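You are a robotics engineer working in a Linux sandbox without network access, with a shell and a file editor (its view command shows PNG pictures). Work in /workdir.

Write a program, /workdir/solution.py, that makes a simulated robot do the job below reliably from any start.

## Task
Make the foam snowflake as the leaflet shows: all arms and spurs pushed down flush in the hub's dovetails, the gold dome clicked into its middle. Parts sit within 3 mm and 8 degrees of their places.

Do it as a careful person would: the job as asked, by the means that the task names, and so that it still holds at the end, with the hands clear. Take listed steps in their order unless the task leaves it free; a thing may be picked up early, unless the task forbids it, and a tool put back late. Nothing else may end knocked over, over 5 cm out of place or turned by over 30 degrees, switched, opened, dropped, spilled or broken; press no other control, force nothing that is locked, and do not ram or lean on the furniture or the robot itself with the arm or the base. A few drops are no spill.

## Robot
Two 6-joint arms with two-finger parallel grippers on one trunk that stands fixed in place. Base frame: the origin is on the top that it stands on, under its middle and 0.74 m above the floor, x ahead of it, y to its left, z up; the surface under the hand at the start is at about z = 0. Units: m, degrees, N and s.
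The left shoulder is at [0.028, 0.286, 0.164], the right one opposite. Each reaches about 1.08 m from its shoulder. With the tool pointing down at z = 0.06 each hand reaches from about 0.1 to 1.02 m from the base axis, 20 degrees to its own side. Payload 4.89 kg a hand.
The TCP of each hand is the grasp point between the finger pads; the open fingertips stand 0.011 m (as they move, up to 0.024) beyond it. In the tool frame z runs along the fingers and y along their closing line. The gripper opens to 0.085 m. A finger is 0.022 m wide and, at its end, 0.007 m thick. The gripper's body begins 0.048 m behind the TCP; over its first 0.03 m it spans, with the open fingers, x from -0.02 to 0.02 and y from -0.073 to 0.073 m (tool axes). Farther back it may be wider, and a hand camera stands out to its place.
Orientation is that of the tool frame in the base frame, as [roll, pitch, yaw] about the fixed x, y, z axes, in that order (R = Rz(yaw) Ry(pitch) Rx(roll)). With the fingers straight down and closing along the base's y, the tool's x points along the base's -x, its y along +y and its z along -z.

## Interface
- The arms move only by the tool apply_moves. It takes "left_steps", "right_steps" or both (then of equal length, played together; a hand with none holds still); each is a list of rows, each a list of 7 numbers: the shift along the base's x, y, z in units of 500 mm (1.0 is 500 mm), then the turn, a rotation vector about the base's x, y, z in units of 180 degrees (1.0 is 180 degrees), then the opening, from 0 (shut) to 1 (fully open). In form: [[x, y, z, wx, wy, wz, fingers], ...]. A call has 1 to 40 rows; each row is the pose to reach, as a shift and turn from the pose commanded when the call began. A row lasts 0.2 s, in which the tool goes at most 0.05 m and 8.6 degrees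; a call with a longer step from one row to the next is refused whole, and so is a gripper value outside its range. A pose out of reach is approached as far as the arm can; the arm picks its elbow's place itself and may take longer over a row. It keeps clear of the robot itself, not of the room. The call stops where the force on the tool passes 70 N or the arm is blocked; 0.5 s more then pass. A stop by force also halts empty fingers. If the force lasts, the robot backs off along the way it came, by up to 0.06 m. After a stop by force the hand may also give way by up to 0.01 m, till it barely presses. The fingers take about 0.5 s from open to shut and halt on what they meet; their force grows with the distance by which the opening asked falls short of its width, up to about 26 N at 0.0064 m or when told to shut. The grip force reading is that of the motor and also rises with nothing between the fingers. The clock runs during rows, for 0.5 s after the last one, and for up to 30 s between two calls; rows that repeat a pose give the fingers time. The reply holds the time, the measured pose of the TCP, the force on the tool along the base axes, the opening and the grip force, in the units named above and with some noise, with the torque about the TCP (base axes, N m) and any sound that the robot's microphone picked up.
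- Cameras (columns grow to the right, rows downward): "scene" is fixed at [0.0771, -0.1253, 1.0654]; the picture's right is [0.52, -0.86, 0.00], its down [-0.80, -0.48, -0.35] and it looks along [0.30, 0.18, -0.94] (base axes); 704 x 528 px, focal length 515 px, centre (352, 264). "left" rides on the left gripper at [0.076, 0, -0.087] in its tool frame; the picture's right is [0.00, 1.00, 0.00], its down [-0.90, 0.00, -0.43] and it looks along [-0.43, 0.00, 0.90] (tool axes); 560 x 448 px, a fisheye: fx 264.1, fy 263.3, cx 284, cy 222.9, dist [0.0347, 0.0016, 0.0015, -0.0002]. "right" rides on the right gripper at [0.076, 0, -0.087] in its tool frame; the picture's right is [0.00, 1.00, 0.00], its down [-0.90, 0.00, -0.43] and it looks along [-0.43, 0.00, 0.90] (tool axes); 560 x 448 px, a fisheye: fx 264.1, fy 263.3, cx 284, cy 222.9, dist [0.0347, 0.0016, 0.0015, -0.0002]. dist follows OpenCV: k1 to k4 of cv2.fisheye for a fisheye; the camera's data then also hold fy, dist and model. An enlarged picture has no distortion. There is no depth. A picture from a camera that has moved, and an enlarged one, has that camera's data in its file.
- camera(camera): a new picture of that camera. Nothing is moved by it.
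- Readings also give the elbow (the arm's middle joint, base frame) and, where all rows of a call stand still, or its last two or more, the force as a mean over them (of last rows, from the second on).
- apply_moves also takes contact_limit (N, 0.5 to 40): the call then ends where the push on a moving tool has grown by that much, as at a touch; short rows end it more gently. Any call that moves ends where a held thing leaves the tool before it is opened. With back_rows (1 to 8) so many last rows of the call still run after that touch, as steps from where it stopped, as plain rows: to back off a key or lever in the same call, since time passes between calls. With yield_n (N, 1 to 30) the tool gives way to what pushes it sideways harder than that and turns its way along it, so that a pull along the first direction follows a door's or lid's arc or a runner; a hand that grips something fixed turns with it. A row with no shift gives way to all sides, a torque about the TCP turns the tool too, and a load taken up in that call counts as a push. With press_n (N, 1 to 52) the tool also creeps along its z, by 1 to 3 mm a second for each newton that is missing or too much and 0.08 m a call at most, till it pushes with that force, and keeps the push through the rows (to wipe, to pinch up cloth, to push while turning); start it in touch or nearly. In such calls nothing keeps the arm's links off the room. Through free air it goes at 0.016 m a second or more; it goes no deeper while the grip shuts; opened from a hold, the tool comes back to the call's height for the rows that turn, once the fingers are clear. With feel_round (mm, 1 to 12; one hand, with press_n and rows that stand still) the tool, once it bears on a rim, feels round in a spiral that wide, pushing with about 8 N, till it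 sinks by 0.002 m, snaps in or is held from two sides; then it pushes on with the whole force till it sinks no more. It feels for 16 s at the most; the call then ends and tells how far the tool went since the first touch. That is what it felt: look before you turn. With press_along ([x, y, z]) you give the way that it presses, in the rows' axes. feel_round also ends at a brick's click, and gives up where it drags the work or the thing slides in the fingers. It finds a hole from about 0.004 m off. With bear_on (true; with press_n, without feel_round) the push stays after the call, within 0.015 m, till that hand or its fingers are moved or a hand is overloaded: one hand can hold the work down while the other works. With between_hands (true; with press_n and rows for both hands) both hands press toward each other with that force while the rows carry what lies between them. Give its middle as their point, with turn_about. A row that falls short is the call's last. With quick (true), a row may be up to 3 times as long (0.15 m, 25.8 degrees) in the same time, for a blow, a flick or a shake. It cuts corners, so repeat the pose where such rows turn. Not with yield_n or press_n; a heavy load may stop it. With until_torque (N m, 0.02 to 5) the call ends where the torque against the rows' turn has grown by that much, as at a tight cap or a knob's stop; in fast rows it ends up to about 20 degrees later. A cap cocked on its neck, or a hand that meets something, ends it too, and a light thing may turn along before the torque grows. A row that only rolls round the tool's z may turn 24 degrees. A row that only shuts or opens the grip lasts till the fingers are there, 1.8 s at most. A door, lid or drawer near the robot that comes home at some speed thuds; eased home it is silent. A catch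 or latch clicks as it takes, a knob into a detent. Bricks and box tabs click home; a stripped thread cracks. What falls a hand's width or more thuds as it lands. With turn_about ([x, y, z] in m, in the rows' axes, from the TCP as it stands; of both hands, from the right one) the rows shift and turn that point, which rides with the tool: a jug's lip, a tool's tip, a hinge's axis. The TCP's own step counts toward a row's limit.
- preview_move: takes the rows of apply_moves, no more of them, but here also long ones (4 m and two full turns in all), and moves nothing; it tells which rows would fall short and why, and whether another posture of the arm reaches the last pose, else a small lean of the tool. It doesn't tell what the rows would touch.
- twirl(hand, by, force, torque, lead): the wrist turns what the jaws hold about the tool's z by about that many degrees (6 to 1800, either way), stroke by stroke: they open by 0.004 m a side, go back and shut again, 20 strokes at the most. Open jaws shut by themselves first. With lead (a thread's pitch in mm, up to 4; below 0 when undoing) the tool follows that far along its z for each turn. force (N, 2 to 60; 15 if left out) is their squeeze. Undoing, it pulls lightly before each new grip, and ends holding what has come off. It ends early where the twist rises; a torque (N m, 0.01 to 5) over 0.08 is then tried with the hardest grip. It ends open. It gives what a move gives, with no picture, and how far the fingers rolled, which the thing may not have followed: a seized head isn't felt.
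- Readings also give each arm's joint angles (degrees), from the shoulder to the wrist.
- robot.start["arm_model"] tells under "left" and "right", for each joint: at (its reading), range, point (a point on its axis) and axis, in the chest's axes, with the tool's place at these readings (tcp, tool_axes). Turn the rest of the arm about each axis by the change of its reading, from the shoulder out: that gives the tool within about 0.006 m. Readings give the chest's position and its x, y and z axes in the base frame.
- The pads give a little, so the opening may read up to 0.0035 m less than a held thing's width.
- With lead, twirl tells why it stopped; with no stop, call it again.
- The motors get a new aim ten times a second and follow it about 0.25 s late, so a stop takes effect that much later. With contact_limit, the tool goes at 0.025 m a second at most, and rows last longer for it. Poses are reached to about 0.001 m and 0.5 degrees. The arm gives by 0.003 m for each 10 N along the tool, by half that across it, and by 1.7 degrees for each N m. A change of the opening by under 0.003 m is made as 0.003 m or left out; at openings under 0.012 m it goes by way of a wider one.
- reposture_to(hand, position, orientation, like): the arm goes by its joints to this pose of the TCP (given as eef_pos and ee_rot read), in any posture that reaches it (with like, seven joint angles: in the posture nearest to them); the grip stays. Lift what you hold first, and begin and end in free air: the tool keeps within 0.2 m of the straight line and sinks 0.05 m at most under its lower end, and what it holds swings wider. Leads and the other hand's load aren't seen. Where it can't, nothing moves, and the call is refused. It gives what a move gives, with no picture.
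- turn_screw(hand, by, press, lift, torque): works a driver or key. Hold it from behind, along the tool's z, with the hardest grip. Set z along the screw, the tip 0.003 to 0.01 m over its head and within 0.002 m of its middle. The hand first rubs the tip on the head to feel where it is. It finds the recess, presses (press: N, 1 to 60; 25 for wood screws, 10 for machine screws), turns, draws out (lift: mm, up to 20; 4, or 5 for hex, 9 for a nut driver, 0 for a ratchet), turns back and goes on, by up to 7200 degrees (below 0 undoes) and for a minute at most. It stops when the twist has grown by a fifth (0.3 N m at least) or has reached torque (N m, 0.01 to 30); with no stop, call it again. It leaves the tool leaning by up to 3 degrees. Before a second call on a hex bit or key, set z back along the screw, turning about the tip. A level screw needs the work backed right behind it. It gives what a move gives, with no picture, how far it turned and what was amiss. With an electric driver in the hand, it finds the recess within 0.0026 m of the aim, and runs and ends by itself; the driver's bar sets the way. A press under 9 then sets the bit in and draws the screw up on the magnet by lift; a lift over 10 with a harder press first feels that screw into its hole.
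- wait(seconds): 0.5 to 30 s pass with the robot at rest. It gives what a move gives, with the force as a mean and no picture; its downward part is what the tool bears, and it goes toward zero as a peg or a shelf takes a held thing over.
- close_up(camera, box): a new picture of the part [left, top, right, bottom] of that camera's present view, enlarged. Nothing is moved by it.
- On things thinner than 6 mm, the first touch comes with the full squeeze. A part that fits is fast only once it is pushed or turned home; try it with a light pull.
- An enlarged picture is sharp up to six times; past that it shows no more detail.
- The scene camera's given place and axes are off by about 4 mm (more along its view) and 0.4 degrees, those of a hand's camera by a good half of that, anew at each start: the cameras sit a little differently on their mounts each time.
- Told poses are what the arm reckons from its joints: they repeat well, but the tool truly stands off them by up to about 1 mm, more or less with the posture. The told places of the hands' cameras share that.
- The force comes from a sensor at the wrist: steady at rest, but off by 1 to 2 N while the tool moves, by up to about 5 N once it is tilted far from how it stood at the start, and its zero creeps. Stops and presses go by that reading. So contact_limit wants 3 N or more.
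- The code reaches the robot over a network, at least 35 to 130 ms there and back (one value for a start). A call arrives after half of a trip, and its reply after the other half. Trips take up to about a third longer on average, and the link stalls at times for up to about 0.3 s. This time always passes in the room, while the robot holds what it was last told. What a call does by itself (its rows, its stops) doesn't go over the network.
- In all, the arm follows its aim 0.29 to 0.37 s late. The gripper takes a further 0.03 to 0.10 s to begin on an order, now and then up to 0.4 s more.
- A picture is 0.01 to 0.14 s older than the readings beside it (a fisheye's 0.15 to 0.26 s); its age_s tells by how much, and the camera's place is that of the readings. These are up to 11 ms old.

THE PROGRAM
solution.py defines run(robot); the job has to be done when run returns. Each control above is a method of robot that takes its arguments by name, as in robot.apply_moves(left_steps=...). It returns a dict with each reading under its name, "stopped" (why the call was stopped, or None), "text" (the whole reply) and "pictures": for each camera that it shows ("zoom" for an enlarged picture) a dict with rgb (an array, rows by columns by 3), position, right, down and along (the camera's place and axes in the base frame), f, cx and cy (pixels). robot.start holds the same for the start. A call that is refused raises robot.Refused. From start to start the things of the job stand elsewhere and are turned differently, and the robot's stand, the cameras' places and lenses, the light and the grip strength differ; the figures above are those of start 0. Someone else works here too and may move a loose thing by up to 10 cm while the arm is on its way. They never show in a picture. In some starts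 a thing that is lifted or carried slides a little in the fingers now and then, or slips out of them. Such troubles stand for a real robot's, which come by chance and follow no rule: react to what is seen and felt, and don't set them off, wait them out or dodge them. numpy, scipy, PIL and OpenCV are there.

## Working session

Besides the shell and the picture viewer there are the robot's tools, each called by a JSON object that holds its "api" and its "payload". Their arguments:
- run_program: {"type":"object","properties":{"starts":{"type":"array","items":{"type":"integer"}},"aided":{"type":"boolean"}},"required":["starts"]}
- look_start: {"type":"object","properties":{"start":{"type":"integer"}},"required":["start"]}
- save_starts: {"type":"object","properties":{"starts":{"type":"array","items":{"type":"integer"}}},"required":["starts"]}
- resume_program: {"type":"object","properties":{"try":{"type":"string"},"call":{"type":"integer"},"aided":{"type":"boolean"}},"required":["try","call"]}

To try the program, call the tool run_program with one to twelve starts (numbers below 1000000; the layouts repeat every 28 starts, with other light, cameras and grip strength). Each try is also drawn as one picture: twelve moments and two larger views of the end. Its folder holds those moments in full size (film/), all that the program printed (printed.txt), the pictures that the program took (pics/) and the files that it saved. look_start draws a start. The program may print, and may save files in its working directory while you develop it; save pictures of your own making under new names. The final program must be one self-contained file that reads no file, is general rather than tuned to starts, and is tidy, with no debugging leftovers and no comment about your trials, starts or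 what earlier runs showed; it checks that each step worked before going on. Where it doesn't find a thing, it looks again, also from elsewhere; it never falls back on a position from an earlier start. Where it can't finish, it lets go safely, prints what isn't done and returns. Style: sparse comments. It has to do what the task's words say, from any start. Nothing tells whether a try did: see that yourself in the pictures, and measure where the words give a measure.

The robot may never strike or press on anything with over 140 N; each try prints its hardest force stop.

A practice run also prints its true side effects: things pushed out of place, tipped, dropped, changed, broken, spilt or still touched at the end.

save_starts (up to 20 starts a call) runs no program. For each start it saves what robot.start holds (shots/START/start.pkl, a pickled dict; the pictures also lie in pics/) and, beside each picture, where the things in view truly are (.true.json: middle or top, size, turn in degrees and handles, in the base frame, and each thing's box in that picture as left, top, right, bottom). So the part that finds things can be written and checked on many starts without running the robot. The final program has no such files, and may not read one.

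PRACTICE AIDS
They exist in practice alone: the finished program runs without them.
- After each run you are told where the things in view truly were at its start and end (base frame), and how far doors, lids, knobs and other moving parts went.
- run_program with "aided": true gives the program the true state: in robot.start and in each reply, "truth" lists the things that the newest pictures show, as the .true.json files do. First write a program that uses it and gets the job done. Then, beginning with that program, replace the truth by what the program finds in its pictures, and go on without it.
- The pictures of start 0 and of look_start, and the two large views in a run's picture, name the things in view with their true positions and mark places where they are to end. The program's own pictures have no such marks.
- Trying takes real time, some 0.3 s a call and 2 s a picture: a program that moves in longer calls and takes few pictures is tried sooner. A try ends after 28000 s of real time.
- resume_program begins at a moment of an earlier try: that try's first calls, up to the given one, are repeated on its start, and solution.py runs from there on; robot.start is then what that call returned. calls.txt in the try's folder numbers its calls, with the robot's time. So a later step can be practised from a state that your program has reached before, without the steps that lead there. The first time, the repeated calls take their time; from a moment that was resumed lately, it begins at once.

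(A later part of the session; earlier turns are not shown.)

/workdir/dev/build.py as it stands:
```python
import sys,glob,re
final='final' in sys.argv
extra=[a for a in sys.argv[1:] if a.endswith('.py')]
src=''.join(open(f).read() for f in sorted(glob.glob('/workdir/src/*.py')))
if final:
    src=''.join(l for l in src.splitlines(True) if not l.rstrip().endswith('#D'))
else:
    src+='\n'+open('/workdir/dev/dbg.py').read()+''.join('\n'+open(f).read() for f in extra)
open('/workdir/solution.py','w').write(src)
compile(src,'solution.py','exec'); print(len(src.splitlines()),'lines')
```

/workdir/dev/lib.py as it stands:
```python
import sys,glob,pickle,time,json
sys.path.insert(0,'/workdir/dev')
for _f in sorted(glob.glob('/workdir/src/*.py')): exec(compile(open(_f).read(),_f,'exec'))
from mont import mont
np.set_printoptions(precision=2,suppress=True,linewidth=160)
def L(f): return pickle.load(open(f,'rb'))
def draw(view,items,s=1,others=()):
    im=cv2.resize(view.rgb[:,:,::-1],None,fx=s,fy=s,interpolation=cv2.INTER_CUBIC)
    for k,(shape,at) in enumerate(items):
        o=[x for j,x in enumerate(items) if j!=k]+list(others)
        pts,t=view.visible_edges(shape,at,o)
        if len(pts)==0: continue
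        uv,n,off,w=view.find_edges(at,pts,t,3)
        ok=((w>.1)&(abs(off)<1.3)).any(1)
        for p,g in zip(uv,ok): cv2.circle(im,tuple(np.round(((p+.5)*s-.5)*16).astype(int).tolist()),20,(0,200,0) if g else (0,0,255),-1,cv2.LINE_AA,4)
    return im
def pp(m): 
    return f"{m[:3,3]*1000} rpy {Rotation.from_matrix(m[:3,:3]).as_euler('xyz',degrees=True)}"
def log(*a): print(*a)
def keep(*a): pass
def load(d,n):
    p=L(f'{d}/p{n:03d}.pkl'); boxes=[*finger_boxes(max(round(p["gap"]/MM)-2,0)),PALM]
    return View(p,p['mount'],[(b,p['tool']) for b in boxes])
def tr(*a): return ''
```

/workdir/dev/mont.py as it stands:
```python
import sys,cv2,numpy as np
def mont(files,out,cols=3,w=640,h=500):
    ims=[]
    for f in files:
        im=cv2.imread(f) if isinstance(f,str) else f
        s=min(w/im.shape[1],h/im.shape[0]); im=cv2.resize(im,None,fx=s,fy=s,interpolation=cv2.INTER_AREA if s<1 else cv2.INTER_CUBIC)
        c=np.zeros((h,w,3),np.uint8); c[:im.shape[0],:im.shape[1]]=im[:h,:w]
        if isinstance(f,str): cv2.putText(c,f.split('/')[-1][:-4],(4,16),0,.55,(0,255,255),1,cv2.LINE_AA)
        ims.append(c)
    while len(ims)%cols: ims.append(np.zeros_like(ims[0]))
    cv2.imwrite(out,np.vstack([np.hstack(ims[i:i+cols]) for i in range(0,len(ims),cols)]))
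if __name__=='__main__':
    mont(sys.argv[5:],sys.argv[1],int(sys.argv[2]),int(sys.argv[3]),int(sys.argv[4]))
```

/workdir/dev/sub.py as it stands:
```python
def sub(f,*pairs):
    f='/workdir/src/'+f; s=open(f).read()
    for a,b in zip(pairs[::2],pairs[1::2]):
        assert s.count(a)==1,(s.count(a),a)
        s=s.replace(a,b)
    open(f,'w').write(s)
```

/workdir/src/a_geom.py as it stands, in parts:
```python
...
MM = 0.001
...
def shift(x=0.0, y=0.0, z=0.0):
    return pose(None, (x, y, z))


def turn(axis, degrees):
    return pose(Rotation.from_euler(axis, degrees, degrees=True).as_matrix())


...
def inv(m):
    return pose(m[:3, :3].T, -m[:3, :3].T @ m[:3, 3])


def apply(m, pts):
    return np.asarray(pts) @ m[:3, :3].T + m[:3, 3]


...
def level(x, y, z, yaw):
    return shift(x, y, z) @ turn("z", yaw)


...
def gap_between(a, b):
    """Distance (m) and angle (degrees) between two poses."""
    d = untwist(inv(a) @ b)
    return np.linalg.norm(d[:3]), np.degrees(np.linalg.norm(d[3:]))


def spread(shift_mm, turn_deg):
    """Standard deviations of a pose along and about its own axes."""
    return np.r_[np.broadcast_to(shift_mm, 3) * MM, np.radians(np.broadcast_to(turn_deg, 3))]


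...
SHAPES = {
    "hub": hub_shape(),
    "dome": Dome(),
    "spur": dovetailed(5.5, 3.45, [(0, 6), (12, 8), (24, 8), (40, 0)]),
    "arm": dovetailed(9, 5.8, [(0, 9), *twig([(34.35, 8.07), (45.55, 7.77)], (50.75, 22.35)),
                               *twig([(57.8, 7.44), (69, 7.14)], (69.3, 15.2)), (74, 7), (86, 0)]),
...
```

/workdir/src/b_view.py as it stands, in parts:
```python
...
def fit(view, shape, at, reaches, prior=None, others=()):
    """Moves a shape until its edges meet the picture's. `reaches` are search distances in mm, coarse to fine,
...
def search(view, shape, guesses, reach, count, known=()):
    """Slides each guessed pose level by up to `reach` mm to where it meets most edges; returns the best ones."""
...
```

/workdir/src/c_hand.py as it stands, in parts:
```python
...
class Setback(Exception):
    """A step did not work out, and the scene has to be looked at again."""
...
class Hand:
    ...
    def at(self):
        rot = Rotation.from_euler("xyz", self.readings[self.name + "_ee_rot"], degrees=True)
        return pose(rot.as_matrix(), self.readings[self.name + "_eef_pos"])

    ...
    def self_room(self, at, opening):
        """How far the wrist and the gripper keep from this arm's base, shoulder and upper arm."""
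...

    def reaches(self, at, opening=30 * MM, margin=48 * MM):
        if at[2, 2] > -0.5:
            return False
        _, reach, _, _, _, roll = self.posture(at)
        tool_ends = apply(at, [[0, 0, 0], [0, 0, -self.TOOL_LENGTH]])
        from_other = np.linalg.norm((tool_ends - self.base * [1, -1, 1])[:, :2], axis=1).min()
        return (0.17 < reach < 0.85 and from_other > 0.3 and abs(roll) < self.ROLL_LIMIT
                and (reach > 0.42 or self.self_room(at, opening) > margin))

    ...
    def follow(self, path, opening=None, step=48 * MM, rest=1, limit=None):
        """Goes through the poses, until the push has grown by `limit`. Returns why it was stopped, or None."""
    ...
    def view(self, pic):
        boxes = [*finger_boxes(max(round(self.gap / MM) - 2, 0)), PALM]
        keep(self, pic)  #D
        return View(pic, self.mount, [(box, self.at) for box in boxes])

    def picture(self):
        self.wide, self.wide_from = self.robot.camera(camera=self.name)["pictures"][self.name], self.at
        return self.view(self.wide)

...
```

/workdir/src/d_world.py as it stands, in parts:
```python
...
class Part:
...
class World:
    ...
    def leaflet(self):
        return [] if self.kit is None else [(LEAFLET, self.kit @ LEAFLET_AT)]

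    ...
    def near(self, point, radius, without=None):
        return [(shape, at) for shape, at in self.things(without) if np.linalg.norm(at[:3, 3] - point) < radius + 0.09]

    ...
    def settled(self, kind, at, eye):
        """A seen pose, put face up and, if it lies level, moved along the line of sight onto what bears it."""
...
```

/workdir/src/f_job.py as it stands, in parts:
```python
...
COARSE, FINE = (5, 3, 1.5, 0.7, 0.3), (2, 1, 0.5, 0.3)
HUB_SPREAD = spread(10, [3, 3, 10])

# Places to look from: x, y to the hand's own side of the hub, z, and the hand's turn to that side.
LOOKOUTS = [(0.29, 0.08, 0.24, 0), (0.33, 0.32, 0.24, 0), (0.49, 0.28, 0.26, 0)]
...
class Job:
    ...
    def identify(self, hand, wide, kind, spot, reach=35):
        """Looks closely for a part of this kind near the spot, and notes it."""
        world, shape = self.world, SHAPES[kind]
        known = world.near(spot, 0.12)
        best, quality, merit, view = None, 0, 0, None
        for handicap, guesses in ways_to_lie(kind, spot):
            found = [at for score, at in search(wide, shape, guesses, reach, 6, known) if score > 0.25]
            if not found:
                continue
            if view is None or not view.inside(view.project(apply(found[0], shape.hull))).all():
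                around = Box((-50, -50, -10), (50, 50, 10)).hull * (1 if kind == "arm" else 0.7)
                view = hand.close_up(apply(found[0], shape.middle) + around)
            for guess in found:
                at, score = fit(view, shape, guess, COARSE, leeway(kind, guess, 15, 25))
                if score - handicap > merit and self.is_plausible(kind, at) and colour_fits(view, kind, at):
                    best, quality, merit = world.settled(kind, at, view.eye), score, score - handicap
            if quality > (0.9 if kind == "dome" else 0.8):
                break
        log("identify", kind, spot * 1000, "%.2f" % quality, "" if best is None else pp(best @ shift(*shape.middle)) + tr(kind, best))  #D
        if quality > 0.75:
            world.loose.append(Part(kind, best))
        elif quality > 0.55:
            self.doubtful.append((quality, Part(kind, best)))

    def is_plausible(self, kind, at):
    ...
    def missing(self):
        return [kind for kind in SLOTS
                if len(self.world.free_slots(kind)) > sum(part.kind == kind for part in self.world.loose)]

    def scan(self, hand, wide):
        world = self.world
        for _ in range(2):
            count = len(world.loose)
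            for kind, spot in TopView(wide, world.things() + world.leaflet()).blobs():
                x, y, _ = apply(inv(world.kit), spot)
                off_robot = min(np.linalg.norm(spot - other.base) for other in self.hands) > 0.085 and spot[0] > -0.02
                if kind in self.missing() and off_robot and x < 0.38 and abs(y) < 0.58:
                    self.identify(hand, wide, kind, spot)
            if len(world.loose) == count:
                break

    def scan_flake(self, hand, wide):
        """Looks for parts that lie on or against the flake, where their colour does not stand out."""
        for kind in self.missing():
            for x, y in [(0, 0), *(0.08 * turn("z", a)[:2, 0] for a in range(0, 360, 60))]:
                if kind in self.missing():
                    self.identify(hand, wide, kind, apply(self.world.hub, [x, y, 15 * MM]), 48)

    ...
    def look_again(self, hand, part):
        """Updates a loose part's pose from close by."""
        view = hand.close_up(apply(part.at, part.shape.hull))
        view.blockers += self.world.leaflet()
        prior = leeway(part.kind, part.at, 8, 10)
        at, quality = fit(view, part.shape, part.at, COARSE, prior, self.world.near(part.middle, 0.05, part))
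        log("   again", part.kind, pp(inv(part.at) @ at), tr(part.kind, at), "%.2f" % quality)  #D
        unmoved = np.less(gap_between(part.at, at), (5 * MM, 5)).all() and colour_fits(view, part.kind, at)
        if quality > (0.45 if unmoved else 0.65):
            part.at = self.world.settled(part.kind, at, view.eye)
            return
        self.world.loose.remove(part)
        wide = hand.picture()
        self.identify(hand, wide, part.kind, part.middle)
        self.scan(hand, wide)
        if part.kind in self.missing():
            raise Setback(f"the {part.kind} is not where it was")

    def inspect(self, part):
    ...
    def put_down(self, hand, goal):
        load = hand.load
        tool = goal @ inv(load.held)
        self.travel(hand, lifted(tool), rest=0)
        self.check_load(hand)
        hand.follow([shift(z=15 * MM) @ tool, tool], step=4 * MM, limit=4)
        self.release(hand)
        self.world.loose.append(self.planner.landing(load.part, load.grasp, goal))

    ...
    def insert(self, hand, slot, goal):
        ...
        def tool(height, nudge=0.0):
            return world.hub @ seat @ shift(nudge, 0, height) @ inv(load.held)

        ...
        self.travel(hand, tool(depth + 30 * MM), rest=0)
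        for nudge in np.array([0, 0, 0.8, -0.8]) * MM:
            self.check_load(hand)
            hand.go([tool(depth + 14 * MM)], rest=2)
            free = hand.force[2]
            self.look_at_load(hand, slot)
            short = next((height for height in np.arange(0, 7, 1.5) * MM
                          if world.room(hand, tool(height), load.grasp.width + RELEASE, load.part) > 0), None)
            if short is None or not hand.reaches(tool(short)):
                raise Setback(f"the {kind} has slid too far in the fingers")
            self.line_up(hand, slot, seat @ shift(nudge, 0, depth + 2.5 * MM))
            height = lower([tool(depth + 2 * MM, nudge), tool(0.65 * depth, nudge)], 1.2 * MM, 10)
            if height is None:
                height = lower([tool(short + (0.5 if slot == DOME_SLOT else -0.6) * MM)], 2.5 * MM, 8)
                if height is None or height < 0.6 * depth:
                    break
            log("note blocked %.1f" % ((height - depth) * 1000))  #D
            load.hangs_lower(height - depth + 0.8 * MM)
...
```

```bash
cd /workdir; awk '$1>=197 && $1<=223' runs/041_start408/log.txt | cut -c1-150 | tail -14; awk '$1>=283 && $1<=287' runs/041_start408/log.txt | grep pic; cat > dev/t33.py <<'E'
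from lib import *
import re
d='runs/041_start408'; S=SHAPES['spur']; ims=[]
pics={int(l.split()[0]):int(l.split()[2]) for l in open(d+'/log.txt') if ' pic ' in l}
for t,c,y in((205,(.196,.075,.008),-112),(283,(.405,.261,.020),180),(287,(.405,.261,.020),180)):
    v=load(d,pics[t])
    for yy in (y,y+180):
        g=level(*c,yy)@turn('x',90)@shift(*-S.middle); at,q=fit(v,S,g,COARSE,(g,spread(8,10))); print(t,yy,q,pp(at@shift(*S.middle))); ims.append(draw(v,[(S,at)]))
mont(ims[::2]+ims[1::2],'/tmp/m.png',3,420,420)
E
python dev/t33.py
```

```text
 201    mv l [193.4  50.9  95. ] err [ 0.4   0.31  0.07 -0.02  0.04  0.22] F [0.2 0.  0.4] gap 45.2 
 205    mv l [181.2  38.4  84.7] err [ 0.1  -0.28  0.05 -0.19 -0.1  -0.25] F [ 0.  -0.1  1.3] gap 45.2 
 205    pic 55 l (560, 560)
 205    again spur [-0.78 -1.46 -0.01] rpy [ 0.03 -0.03  5.6 ] TRUE [196.  75.   8.] yaw -112 tilt 90 seen-true [ 0.61  0.43 -0.19] 0.99
 207    mv l [186.7  50.5  57.4] err [ 0.37  0.25  0.05 -0.1   0.   -0.  ] F [ 0.  -0.3  1.3] gap 29.3 
 209    mv l [191.1  62.1  29.7] err [ 0.43 -0.06  0.4  -0.1   0.   -0.  ] F [0.2 0.4 1.2] gap 29.3 
 211    mv l [191.1  62.   30.1] err [ 0.51 -0.02 -0.01 -0.1   0.1  -0.  ] F [ 0.3 -0.1  2.8] gap 11.3 
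 212    mv l [185.7  48.6  77.2] err [ 0.37  0.04 -0.21 -0.1   0.   -0.  ] F [-0.2  0.2  0.8] gap 11.3 
 217    mv l [426.5 259.5  88.6] err [-0.26 -0.24  0.45 -0.24 -0.1   0.09] F [ 0.  -0.7 -0.4] gap 11.3 
 218    mv l [423.7 259.8  83. ] err [  6.12   0.06 -41.99  -0.24  -0.2    0.09] F [0.7 0.6 2.1] gap 11.3 stopped in row 4 (left hand): the force on t
 220    mv l [423.7 259.8  83. ] err [0. 0. 0. 0. 0. 0.] F [0.4 0.6 0.5] gap 28.1 
 221    mv l [437.6 259.9 115.3] err [ 0.32  0.25 -0.16  0.    0.    0.  ] F [-0.2  0.1 -0.3] gap 28.1 
 223    mv l [437.6 259.9 115.2] err [ 0.28  0.25 -0.07  0.2   0.5   0.  ] F [0.  0.2 0.1] gap 49.9 
 223 PLAN left spur [174.14 299.91  10.  ] rpy [   0.      0.   -116.68] slot None lean 36 roll 0 w 16 skew 0 [264.76 299.82  22.  ] rpy [0. 0. 0.]
 283    pic 62 l (560, 560)
 287    pic 63 l (560, 560)
205 -112 0.9912280440330505 [196.61  75.43   7.81] rpy [  90.04   -5.6  -112.2 ]
205 68 0.5882889628410339 [196.84  76.05   9.2 ] rpy [90.17  0.42 67.76]
283 180 1.0 [405.71 261.04  19.97] rpy [ 90.11  -4.99 179.75]
283 360 0.6399999856948853 [404.91 261.04  20.1 ] rpy [89.93  7.53 -0.23]
287 180 0.9921699166297913 [405.5  260.58  19.79] rpy [ 90.    -5.64 179.75]
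287 360 0.5049784183502197 [401.22 260.6   20.14] rpy [90.01  3.63 -0.24]
```

View /tmp/m.png

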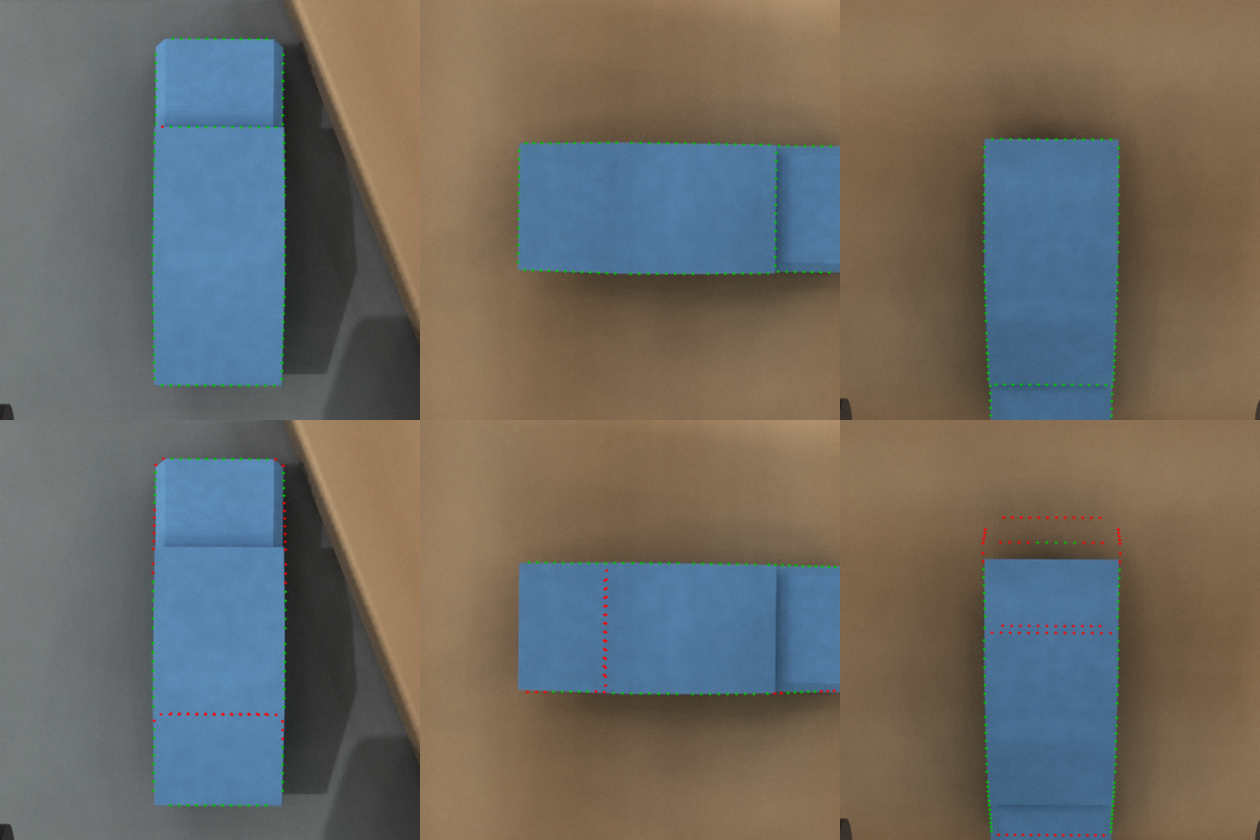

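```bash
cd /workdir; python - <<'E'
import glob,re,numpy as np
H=[]
for f in sorted(glob.glob('/workdir/runs/0[34]*/log.txt')):
    for l in open(f):
        if 'force on the tool changed' in l:
            e=[float(x) for x in re.search(r'err \[(.*?)\]',l).group(1).split()]; F=[float(x) for x in re.search(r'F \[(.*?)\]',l).group(1).split()]
            if e[2]<-5 and float(re.search(r'gap (\S+)',l).group(1))>8: H.append((f[14:26],l.split()[0],e[2],F[2],re.search(r'gap (\S+)',l).group(1)))
print(len(H),H[:40])
E
python - <<'E'
import sys; sys.path.insert(0,'/workdir/dev')
from sub import sub
sub('c_hand.py','def reaches(self, at, opening=30 * MM, margin=48 * MM):','def reaches(self, at, opening=30 * MM):','self.self_room(at, opening) > margin))','self.self_room(at, opening) > 48 * MM))')
sub('f_job.py','''        hand.follow([shift(z=15 * MM) @ tool, tool], step=4 * MM, limit=4)
''','''        above = shift(z=15 * MM) @ tool
        for _ in range(3):  # the force reading wavers in motion, so a touch that comes too early is tried again
            hand.follow([above, tool] if hand.at[2, 3] > above[2, 3] else [tool], step=4 * MM, limit=4)
            if hand.at[2, 3] < tool[2, 3] + 5 * MM:
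                break
''','''            if short is None or not hand.reaches(tool(short)):
''','''            swung = gap_between(inv(load.held), load.grasp.tool)[1] > 4
            if short is None or (swung and not hand.reaches(tool(short))):
''',
'''        """Looks closely for a part of this kind near the spot, and notes it."""''','''        """Looks closely for a part of this kind near the spot. Returns its pose and how well it was seen."""''',
'''        if quality > 0.75:
            world.loose.append(Part(kind, best))
        elif quality > 0.55:
            self.doubtful.append((quality, Part(kind, best)))
''','''        return best, quality

    def note(self, kind, at, quality):
        if quality > SURE:
            self.world.loose.append(Part(kind, at))
        elif quality > 0.55:
            self.doubtful.append((quality, Part(kind, at)))
''',
'                    self.identify(hand, wide, kind, spot)','                    self.note(kind, *self.identify(hand, wide, kind, spot))',
'self.identify(hand, wide, kind, apply(self.world.hub, [x, y, 15 * MM]), 48)','self.note(kind, *self.identify(hand, wide, kind, apply(self.world.hub, [x, y, 15 * MM]), 48))',
'''        """Updates a loose part's pose from close by."""
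''','''        """Updates a loose part's pose from close by; unless it fits well, other ways to lie are tried too."""
        world = self.world
''','''        view.blockers += self.world.leaflet()''','''        view.blockers += world.leaflet()''','prior, self.world.near(part.middle, 0.05, part))','prior, world.near(part.middle, 0.05, part))',
'''        if quality > (0.45 if unmoved else 0.65):
            part.at = self.world.settled(part.kind, at, view.eye)
            return
        self.world.loose.remove(part)
        wide = hand.picture()
        self.identify(hand, wide, part.kind, part.middle)
        self.scan(hand, wide)
        if part.kind in self.missing():
            raise Setback(f"the {part.kind} is not where it was")
''','''        at = world.settled(part.kind, at, view.eye)
        if quality < 0.8:
            world.loose.remove(part)
            wide = hand.picture()
            rival, score = self.identify(hand, wide, part.kind, part.middle)
            if score > max(quality + 0.1, SURE):
                at = rival
            elif quality < (0.45 if unmoved else 0.65):
                self.scan(hand, wide)
                if part.kind in self.missing():
                    raise Setback(f"the {part.kind} is not where it was")
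                return
            world.loose.append(part)
        part.at = at
''','''HUB_SPREAD = spread(10, [3, 3, 10])
''','''HUB_SPREAD = spread(10, [3, 3, 10])
SURE = 0.75  # the share of a part's edges that has to show
''')
E
cd /workdir; grep -n "identify\|look_again" dev/{scramble,nearbase,twig,drops,dropdome}.py; cat dev/scramble.py dev/drops.py; awk '$2>215 && $2<226' runs/041_start408/calls.txt; awk '$2>577 && $2<581' runs/041_start404/calls.txt
```

```text
10 [('035_start323', '112', -32.87, -1.1, '30.8'), ('035_start325', '136', -11.55, 0.2, '30.8'), ('035_start335', '102', -6.45, 1.7, '22.8'), ('037_start338', '819', -5.25, -1.1, '52.4'), ('037_start348', '522', -5.3, 0.6, '9.9'), ('037_start359', '98', -17.34, -1.8, '10.5'), ('041_start408', '218', -41.99, 2.1, '11.3'), ('041_start408', '300', -6.34, 1.7, '11.3'), ('041_start408', '362', -6.11, 1.0, '11.3'), ('041_start408', '392', -6.35, 2.2, '11.3')]
def _scramble(self, count=8):
    self.survey()
    W, P = self.world, self.planner
    rng = np.random.default_rng(int(abs(self.robot.start["left_eef_pos"][0] + self.robot.start["pictures"]["scene"]["position"][0] * 100) * 1e4))
    parts = [W.loose[i] for i in rng.permutation(len(W.loose))[:count]]
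    parts.sort(key=lambda p: p.middle[1])
    for part in parts:
        if part not in W.loose or part.upset: continue
        hand = P.hands_for(part.middle)[0]
        allg = moving_grasps(part)
        gs = [g for g in allg[:400:4] + allg[400::12] if P.can_take(hand, part, g)]
        done = False
        for _ in range(80):
            dx = rng.uniform(-.215, -.135) if rng.random() < .55 and part.kind != "dome" else rng.uniform(-.14, .15)
            dy = rng.uniform(-.1, .41) * hand.side
            m = W.hub[:3, 3] + [dx, dy, 0]
            if min(np.linalg.norm((m - h.base)[:2]) for h in self.hands) < .125: continue
            goal = level(*m, rng.uniform(0, 360)) @ shift(*-part.shape.middle)
            pts = apply(goal, part.shape.hull)
            goal = shift(z=BOARD * W.over_board(pts, -.003).any() - pts[:, 2].min() + .001) @ goal
            pts = apply(goal, part.shape.hull)
            if distances(pts, W.things(part) + W.leaflet() + [(DOME_HOLDER, W.kit)]).min() < .012: continue
            for g in itertools.islice((g for g in gs[:60] if P.can_leave(hand, part, g, goal)), 2):
                plan = Plan(hand, part, g, goal)
                if self.is_workable(plan):
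                    self.choose = lambda kind: plan
                    try: self.step(part.kind)
                    except Setback as e: log("prep", e); self.let_go(hand); self.survey()
                    del self.choose
                    done = True; break
            if done: break
    self.leave()
_run1 = _run
def _run(robot):
    _scramble(Job(robot))
    log("note ||||")
    return _run1(robot)
# dev only: open the fingers at a random moment of some carries
_rng = np.random.default_rng(); _left = [3]; _arm = [False]
_steps, _travel = Hand.steps, Job.travel
def _dsteps(self, rows):
    out = _steps(self, rows)
    if _arm[0] and len(rows) > 6:
        _arm[0] = False
        r = out[self.name + "_steps"]; k = int(len(r) * _rng.uniform(0.35, 1.0)) - 1
        for row in r[k:k + 3]: row[6] = 0.75
        log("note DROP", self.load.part.kind)
    return out
def _dtravel(self, hand, goal, opening=None, rest=3):
    if hand.load and _left[0] and _rng.random() < (0.5 if hand.load.part.kind == "dome" else 0.22):
        _left[0] -= 1; _arm[0] = True
        _travel(self, hand, goal, opening, 3); _arm[0] = False
        hand.grip(0); self.check_load(hand)
    else:
        _travel(self, hand, goal, opening, rest)
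Hand.steps, Job.travel = _dsteps, _dtravel
153 216.9 s apply_moves
154 218.2 s apply_moves
155 219.9 s apply_moves
156 221.3 s apply_moves
157 223.0 s apply_moves
158 223.6 s preview_move
405 578.6 s apply_moves
406 578.8 s preview_move
```

```bash
cd /workdir; cat > dev/flipbelief.py <<'E'
# dev only: believe a spur that was put on its side to lie the other way round
_put = Job.put_down
def _fput(self, hand, goal):
    _put(self, hand, goal)
    p = self.world.loose[-1]
    if p.upset and p.kind == "spur":
        p.at = p.at @ shift(0.016) @ turn("y", 180) @ shift(-0.016); log("note FLIPPED")
Job.put_down = _fput
E
python dev/build.py dev/flipbelief.py dev/drops.py; rm -rf runs/00* runs/01[0-7]*
```

```text
1758 lines
```

{"api": "run_program", "payload": {"starts": [432,436,438,422,447,441], "aided": true}}

```text
start 432: the program ran to its end; ended at 702 s after 535 calls; force stops 0; side effects: none; picture: runs/042_start432/film.png
truly, at the start (base frame, m): snowflake arm middle [0.191, 0.347, 0.022], turned 5.0 degrees; snowflake spur middle [0.291, 0.363, 0.022], turned 171.0 degrees; snowflake arm middle [0.419, -0.187, 0.022], turned 52.0 degrees; snowflake spur middle [0.146, -0.217, 0.016], turned 36.0 degrees; snowflake arm middle [0.13, -0.004, 0.01], turned -92.0 degrees; snowflake spur middle [0.392, 0.166, 0.022], turned -125.0 degrees; snowflake arm middle [0.311, -0.321, 0.022], turned -95.0 degrees; snowflake spur middle [0.327, -0.13, 0.022], turned -73.0 degrees; snowflake arm middle [0.123, 0.167, 0.01], turned 136.0 degrees; snowflake spur middle [0.387, 0.089, 0.022], turned 60.0 degrees; snowflake arm middle [0.413, -0.298, 0.022], turned -12.0 degrees; snowflake spur middle [0.448, -0.092, 0.022], turned 11.0 degrees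; centre dome middle [0.533, -0.287, 0.028], turned -19.0 degrees; snowflake leaflet middle [0.586, -0.02, 0.145], turned -90.0 degrees; snowflake kit board middle [0.429, -0.02, 0.012], turned -90.0 degrees; snowflake hub middle [0.327, -0.02, 0.022], turned -90.0 degrees
truly, at the end (base frame, m): snowflake arm middle [0.327, 0.073, 0.022], turned 90.0 degrees; snowflake spur middle [0.292, 0.04, 0.022], turned 121.0 degrees; snowflake arm middle [0.247, 0.026, 0.022], turned 150.0 degrees; snowflake spur middle [0.292, -0.08, 0.022], turned -120.0 degrees; snowflake arm middle [0.327, -0.113, 0.022], turned -90.0 degrees; snowflake spur middle [0.258, -0.02, 0.022], turned -180.0 degrees; snowflake arm middle [0.407, -0.066, 0.022], turned -30.0 degrees; snowflake spur middle [0.362, -0.08, 0.022], turned -60.0 degrees; snowflake arm middle [0.247, -0.066, 0.022], turned -150.0 degrees; snowflake spur middle [0.362, 0.04, 0.022], turned 60.0 degrees; snowflake arm middle [0.408, 0.026, 0.022], turned 30.0 degrees; snowflake spur middle [0.396, -0.02, 0.022], turned 0.0 degrees; centre dome middle [0.327, -0.02, 0.038], turned 13.0 degrees
Looking again: the spur slipped out of the fingers.
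Looking again: the spur slipped out of the fingers.
Looking again: the dome slipped out of the fingers.
The snowflake is complete.

start 436: the program ran to its end; ended at 928 s after 656 calls; force stops 0; side effects: none; picture: runs/042_start436/film.png
truly, at the start (base frame, m): snowflake arm middle [0.285, 0.415, 0.022], turned 90.0 degrees; snowflake spur middle [0.277, -0.05, 0.022], turned 118.0 degrees; snowflake arm middle [0.288, -0.329, 0.022], turned 163.0 degrees; snowflake spur middle [0.196, 0.075, 0.008], turned -112.0 degrees; snowflake arm middle [0.275, 0.209, 0.022], turned 28.0 degrees; snowflake spur middle [0.498, 0.264, 0.022], turned 168.0 degrees; snowflake arm middle [0.197, -0.149, 0.017], turned 54.0 degrees; snowflake spur middle [0.306, -0.124, 0.022], turned 171.0 degrees; snowflake arm middle [0.502, 0.415, 0.022], turned 68.0 degrees; snowflake spur middle [0.173, 0.3, 0.01], turned -117.0 degrees; snowflake arm middle [0.451, -0.225, 0.022], turned -15.0 degrees; snowflake spur middle [0.4, -0.073, 0.022], turned 156.0 degrees; centre dome middle [0.533, -0.309, 0.028], turned -26.0 degrees; snowflake leaflet middle [0.636, 0.03, 0.145], turned -90.0 degrees; snowflake kit board middle [0.479, 0.03, 0.012], turned -90.0 degrees; snowflake hub middle [0.377, 0.03, 0.022], turned -90.0 degrees
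truly, at the end (base frame, m): snowflake arm middle [0.377, 0.122, 0.022], turned 90.0 degrees; snowflake spur middle [0.446, 0.03, 0.022], turned 0.0 degrees; snowflake arm middle [0.377, -0.062, 0.022], turned -90.0 degrees; snowflake spur middle [0.308, 0.03, 0.022], turned 180.0 degrees; snowflake arm middle [0.297, -0.016, 0.022], turned -150.0 degrees; snowflake spur middle [0.412, 0.09, 0.022], turned 60.0 degrees; snowflake arm middle [0.297, 0.076, 0.022], turned 150.0 degrees; snowflake spur middle [0.343, 0.09, 0.022], turned 120.0 degrees; snowflake arm middle [0.457, 0.076, 0.022], turned 30.0 degrees; snowflake spur middle [0.343, -0.03, 0.022], turned -120.0 degrees; snowflake arm middle [0.457, -0.016, 0.022], turned -30.0 degrees; snowflake spur middle [0.412, -0.03, 0.022], turned -60.0 degrees; centre dome middle [0.377, 0.03, 0.038], turned 4.0 degrees
Looking again: the spur slipped out of the fingers.
Looking again: the spur slipped out of the fingers.
Looking again: the spur slipped out of the fingers.
The snowflake is complete.

start 438: the program ran to its end; ended at 903 s after 685 calls; force stops 0; side effects: none; picture: runs/042_start438/film.png
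truly, at the start (base frame, m): snowflake arm middle [0.253, 0.345, 0.022], turned -173.0 degrees; snowflake spur middle [0.169, 0.116, 0.01], turned 165.0 degrees; snowflake arm middle [0.249, -0.074, 0.022], turned 39.0 degrees; snowflake spur middle [0.431, -0.123, 0.022], turned 41.0 degrees; snowflake arm middle [0.496, 0.364, 0.022], turned -16.0 degrees; snowflake spur middle [0.241, 0.144, 0.022], turned -61.0 degrees; snowflake arm middle [0.26, -0.306, 0.022], turned 93.0 degrees; snowflake spur middle [0.198, 0.031, 0.008], turned 114.0 degrees; snowflake arm middle [0.183, 0.245, 0.017], turned -149.0 degrees; snowflake spur middle [0.382, 0.122, 0.022], turned 144.0 degrees; snowflake arm middle [0.38, -0.274, 0.022], turned 20.0 degrees; snowflake spur middle [0.34, -0.401, 0.022], turned -63.0 degrees; centre dome middle [0.528, -0.292, 0.028], turned 4.0 degrees; snowflake leaflet middle [0.636, -0.02, 0.145], turned -90.0 degrees; snowflake kit board middle [0.479, -0.02, 0.012], turned -90.0 degrees; snowflake hub middle [0.377, -0.02, 0.022], turned -90.0 degrees
truly, at the end (base frame, m): snowflake arm middle [0.458, -0.066, 0.022], turned -30.0 degrees; snowflake spur middle [0.308, -0.02, 0.022], turned -180.0 degrees; snowflake arm middle [0.297, 0.027, 0.022], turned 150.0 degrees; snowflake spur middle [0.447, -0.02, 0.022], turned 0.0 degrees; snowflake arm middle [0.297, -0.066, 0.022], turned -150.0 degrees; snowflake spur middle [0.343, -0.08, 0.022], turned -120.0 degrees; snowflake arm middle [0.377, -0.113, 0.022], turned -90.0 degrees; snowflake spur middle [0.412, -0.079, 0.022], turned -59.0 degrees; snowflake arm middle [0.377, 0.073, 0.022], turned 90.0 degrees; snowflake spur middle [0.343, 0.04, 0.022], turned 120.0 degrees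; snowflake arm middle [0.457, 0.026, 0.022], turned 30.0 degrees; snowflake spur middle [0.412, 0.04, 0.022], turned 60.0 degrees; centre dome middle [0.377, -0.02, 0.038], turned 34.0 degrees
Looking again: the spur slipped out of the fingers.
Looking again: the spur is not between the fingers.
Looking again: the spur slipped out of the fingers.
Looking again: the spur slipped out of the fingers.
The snowflake is complete.

start 422: the program ran to its end; ended at 785 s after 576 calls; force stops 0; side effects: none; picture: runs/042_start422/film.png
truly, at the start (base frame, m): snowflake arm middle [0.195, 0.173, 0.018], turned -3.0 degrees; snowflake spur middle [0.39, 0.187, 0.022], turned -165.0 degrees; snowflake arm middle [0.207, -0.256, 0.02], turned -153.0 degrees; snowflake spur middle [0.214, 0.038, 0.021], turned -28.0 degrees; snowflake arm middle [0.297, 0.476, 0.022], turned 11.0 degrees; snowflake spur middle [0.191, 0.403, 0.008], turned -118.0 degrees; snowflake arm middle [0.194, -0.142, 0.018], turned -178.0 degrees; snowflake spur middle [0.31, -0.152, 0.022], turned -101.0 degrees; snowflake arm middle [0.332, 0.367, 0.022], turned 52.0 degrees; snowflake spur middle [0.484, 0.046, 0.022], turned 159.0 degrees; snowflake arm middle [0.486, -0.229, 0.022], turned 101.0 degrees; snowflake spur middle [0.47, -0.065, 0.022], turned -30.0 degrees; centre dome middle [0.591, -0.181, 0.028], turned 12.0 degrees; snowflake leaflet middle [0.636, 0.08, 0.145], turned -90.0 degrees; snowflake kit board middle [0.479, 0.08, 0.012], turned -90.0 degrees; snowflake hub middle [0.377, 0.08, 0.022], turned -90.0 degrees
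truly, at the end (base frame, m): snowflake arm middle [0.457, 0.034, 0.022], turned -30.0 degrees; snowflake spur middle [0.308, 0.08, 0.022], turned 180.0 degrees; snowflake arm middle [0.377, -0.012, 0.022], turned -90.0 degrees; snowflake spur middle [0.412, 0.14, 0.022], turned 60.0 degrees; snowflake arm middle [0.297, 0.033, 0.022], turned -150.0 degrees; snowflake spur middle [0.446, 0.08, 0.022], turned 0.0 degrees; snowflake arm middle [0.297, 0.126, 0.022], turned 150.0 degrees; snowflake spur middle [0.343, 0.02, 0.022], turned -119.0 degrees; snowflake arm middle [0.457, 0.126, 0.022], turned 29.0 degrees; snowflake spur middle [0.342, 0.141, 0.022], turned 120.0 degrees; snowflake arm middle [0.377, 0.173, 0.022], turned 90.0 degrees; snowflake spur middle [0.412, 0.02, 0.022], turned -60.0 degrees; centre dome middle [0.377, 0.08, 0.038], turned 38.0 degrees
Looking again: the spur slipped out of the fingers.
Looking again: the spur slipped out of the fingers.
Looking again: the arm slipped out of the fingers.
Looking again: the dome is not between the fingers.
The snowflake is complete.

start 447: the program ran to its end; ended at 793 s after 582 calls; force stops 0; side effects: none; picture: runs/042_start447/film.png
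truly, at the start (base frame, m): snowflake arm middle [0.308, 0.262, 0.022], turned 90.0 degrees; snowflake spur middle [0.472, 0.266, 0.022], turned -30.0 degrees; snowflake arm middle [0.323, -0.063, 0.022], turned 177.0 degrees; snowflake spur middle [0.202, -0.274, 0.011], turned -126.0 degrees; snowflake arm middle [0.367, 0.381, 0.022], turned 85.0 degrees; snowflake spur middle [0.178, 0.354, 0.01], turned 177.0 degrees; snowflake arm middle [0.351, -0.265, 0.022], turned -81.0 degrees; snowflake spur middle [0.223, 0.197, 0.022], turned -172.0 degrees; snowflake arm middle [0.452, 0.381, 0.022], turned 93.0 degrees; snowflake spur middle [0.292, 0.063, 0.022], turned -80.0 degrees; snowflake arm middle [0.181, -0.141, 0.01], turned -60.0 degrees; snowflake spur middle [0.474, -0.309, 0.022], turned -180.0 degrees; centre dome middle [0.546, -0.231, 0.028], turned 75.0 degrees; snowflake leaflet middle [0.636, 0.08, 0.145], turned -90.0 degrees; snowflake kit board middle [0.479, 0.08, 0.012], turned -90.0 degrees; snowflake hub middle [0.377, 0.08, 0.022], turned -90.0 degrees
truly, at the end (base frame, m): snowflake arm middle [0.377, 0.172, 0.022], turned 91.0 degrees; snowflake spur middle [0.413, 0.02, 0.022], turned -59.0 degrees; snowflake arm middle [0.298, 0.126, 0.022], turned 150.0 degrees; snowflake spur middle [0.343, 0.14, 0.022], turned 120.0 degrees; snowflake arm middle [0.457, 0.126, 0.022], turned 30.0 degrees; snowflake spur middle [0.412, 0.14, 0.022], turned 59.0 degrees; snowflake arm middle [0.458, 0.034, 0.022], turned -30.0 degrees; snowflake spur middle [0.309, 0.08, 0.022], turned -180.0 degrees; snowflake arm middle [0.298, 0.034, 0.022], turned -150.0 degrees; snowflake spur middle [0.446, 0.081, 0.022], turned 1.0 degrees; snowflake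 arm middle [0.378, -0.012, 0.022], turned -90.0 degrees; snowflake spur middle [0.343, 0.021, 0.022], turned -120.0 degrees; centre dome middle [0.377, 0.08, 0.038], turned 106.0 degrees
Looking again: the spur has slid too far in the fingers.
Looking again: the spur slipped out of the fingers.
Looking again: the spur slipped out of the fingers.
Looking again: the spur slipped out of the fingers.
The snowflake is complete.

start 441: the program ran to its end; ended at 892 s after 661 calls; force stops 0; side effects: none; picture: runs/042_start441/film.png
truly, at the start (base frame, m): snowflake arm middle [0.288, 0.323, 0.022], turned 79.0 degrees; snowflake spur middle [0.208, 0.343, 0.019], turned 28.0 degrees; snowflake arm middle [0.183, -0.087, 0.017], turned -10.0 degrees; snowflake spur middle [0.388, -0.107, 0.022], turned -161.0 degrees; snowflake arm middle [0.498, 0.287, 0.022], turned -38.0 degrees; snowflake spur middle [0.255, 0.004, 0.022], turned -73.0 degrees; snowflake arm middle [0.294, -0.319, 0.022], turned -129.0 degrees; snowflake spur middle [0.469, -0.116, 0.022], turned 115.0 degrees; snowflake arm middle [0.193, 0.226, 0.015], turned -93.0 degrees; snowflake spur middle [0.326, 0.246, 0.022], turned 176.0 degrees; snowflake arm middle [0.411, -0.251, 0.022], turned -123.0 degrees; snowflake spur middle [0.191, -0.243, 0.008], turned -113.0 degrees; centre dome middle [0.511, -0.22, 0.029], turned -90.0 degrees; snowflake leaflet middle [0.636, -0.02, 0.145], turned -90.0 degrees; snowflake kit board middle [0.479, -0.02, 0.012], turned -90.0 degrees; snowflake hub middle [0.377, -0.02, 0.022], turned -90.0 degrees
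truly, at the end (base frame, m): snowflake arm middle [0.457, 0.027, 0.022], turned 30.0 degrees; snowflake spur middle [0.412, -0.08, 0.022], turned -60.0 degrees; snowflake arm middle [0.297, 0.026, 0.022], turned 150.0 degrees; snowflake spur middle [0.343, -0.08, 0.022], turned -120.0 degrees; snowflake arm middle [0.297, -0.065, 0.022], turned -150.0 degrees; snowflake spur middle [0.412, 0.04, 0.022], turned 60.0 degrees; snowflake arm middle [0.457, -0.066, 0.022], turned -30.0 degrees; snowflake spur middle [0.342, 0.04, 0.022], turned 120.0 degrees; snowflake arm middle [0.377, 0.072, 0.022], turned 89.0 degrees; snowflake spur middle [0.446, -0.02, 0.022], turned 0.0 degrees; snowflake arm middle [0.376, -0.112, 0.022], turned -90.0 degrees; snowflake spur middle [0.308, -0.02, 0.022], turned 180.0 degrees; centre dome middle [0.377, -0.02, 0.038], turned -60.0 degrees
Looking again: the spur slipped out of the fingers.
Looking again: the spur is not to be seen in the fingers.
Looking again: the spur slipped out of the fingers.
Looking again: the spur slipped out of the fingers.
Looking again: stopped in row 10 (left hand): the held thing left the tool; the commanded pose is now the measured one.
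The snowflake is complete.
```

```bash
cd /workdir; python dev/sum.py runs/042* | cut -c1-500
```

```text
042_start422 t 785 Fmax 6 load 0.59/0.87 hub 0.82/0.89 again 0.74/0.96
   rS10 rS8 lS6 lS2 rS4 {DROP spur} !slip * {felt 0.6} lS>F * {FLIPPED} lS>F lS>F {DROP spur} !slip lS>F lS0 lA1 {DROP arm} !slip lA11 rA5 rA3 rA> rA9 lA> lA11 lA> lA7 rD12 
   !!line 724: the dome is not between the fingers
   rD12 * ~snap {felt -0.3}
042_start432 t 702 Fmax 4 load 0.52/0.84 hub 0.80/0.89 again 0.11/0.97
   lS2 lS6 {DROP spur} !slip rS10 rS0 lS6 lS> {DROP spur} !slip lS4 rS> * rS8 rA5 rA9 * rA1 rA11 lA> lA7 lA> lA> lA3 * rD12 {DROP dome} !slip * ~snap {felt -0.1}
042_start436 t 928 Fmax 6 load 0.65/0.84 hub 0.79/0.89 again 0.22/0.95
   rS6 {DROP spur} !slip rS4 {DROP spur} !slip rS4 {DROP spur} !slip rS4 rS2 lS> rS0 rS>F rS10 lS>F {FLIPPED} lS> * lS8 lS>F lS>F lS6 lA7 lA1 rA5 rA11 rA> rA9 lA> lA3 rD12 * ~snap {felt 0.8}
042_start438 t 903 Fmax 4 load 0.60/0.83 hub 0.83/0.89 again 0.07/0.95
   rS2 {DROP spur} !slip lS8 lS6 rS2 rS4 
   !!line 296: the spur is not between the fingers
   rS4 rS> * lS0 {DROP spur} !slip lS0 lS>F * {FLIPPED} lS>F lS>F {DROP spur} !slip lS>F lS10 rA5 rA1 lA7 * lA> lA> * lA3 lA> lA11 rA> rA> * rA9 rD12 * ~snap {felt 0.2}
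042_start441 t 892 Fmax 5 load 0.24/0.81 hub 0.81/0.88 again 0.22/0.94
   rS4 lS8 {DROP spur} !slip lS8 rS2 
   !!line 248: the spur is not to be seen in the fingers
   * * * lS0 rS>F {DROP spur} !slip lS> {DROP spur} !slip lS10 rS>F rS2 rS>F rS>F {FLIPPED} rS>F rS>F rS>F rS6 rA5 {bottomed 1.9} rA9 rA11 lA7 lA1 lA> * !natslip lA3 rD12 * ~snap {felt -0.3}
042_start447 t 793 Fmax 6 load 0.59/0.85 hub 0.80/0.89 again 0.57/0.96
   lS10 
   !!line 100: the spur has slid too far in the fingers
   * * * rS0 {DROP spur} !slip lS6 lS10 lS8 lS> lS2 {DROP spur} !slip lS2 {DROP spur} !slip lS2 rS>F rS>F * {FLIPPED} rS>F rS>F rS4 rA5 rA9 rA11 lA3 lA1 lA7 rD12 * ~snap {felt 0.6}
```

```bash
cd /workdir; ls; ls dev src; ls runs | tail -20; wc -l src/*.py
```

```text
dev
pics
runs
shots
solution.py
src
start0
dev:
base.py
build.py
dbg.py
drop.py
dropdome.py
drops.py
e10.py
e11.py
e13.py
exp.py
final_024.py
final_032.py
flipbelief.py
ids.py
lib.py
mont.py
nearbase.py
rect.py
scramble.py
sub.py
sum.py
t1.py
t10.py
t11.py
t12.py
t13.py
t14.py
t15.py
t16.py
t17.py
t18.py
t19.py
t2.py
t20.py
t21.py
t22.py
t23.py
t24.py
t25.py
t26.py
t27.py
t28.py
t29.py
t3.py
t30.py
t31.py
t32.py
t33.py
t4.py
t5.py
t6.py
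t7.py
t8.py
t9.py
twig.py
x_reach.py

src:
a_geom.py
b_view.py
c_hand.py
d_world.py
e_plan.py
f_job.py
039_start356
040_start138
041_start400
041_start401
041_start402
041_start403
041_start404
041_start405
041_start406
041_start407
041_start408
041_start409
041_start410
041_start411
042_start422
042_start432
042_start436
042_start438
042_start441
042_start447
  283 src/a_geom.py
  236 src/b_view.py
  204 src/c_hand.py
  115 src/d_world.py
  261 src/e_plan.py
  595 src/f_job.py
 1694 total
```

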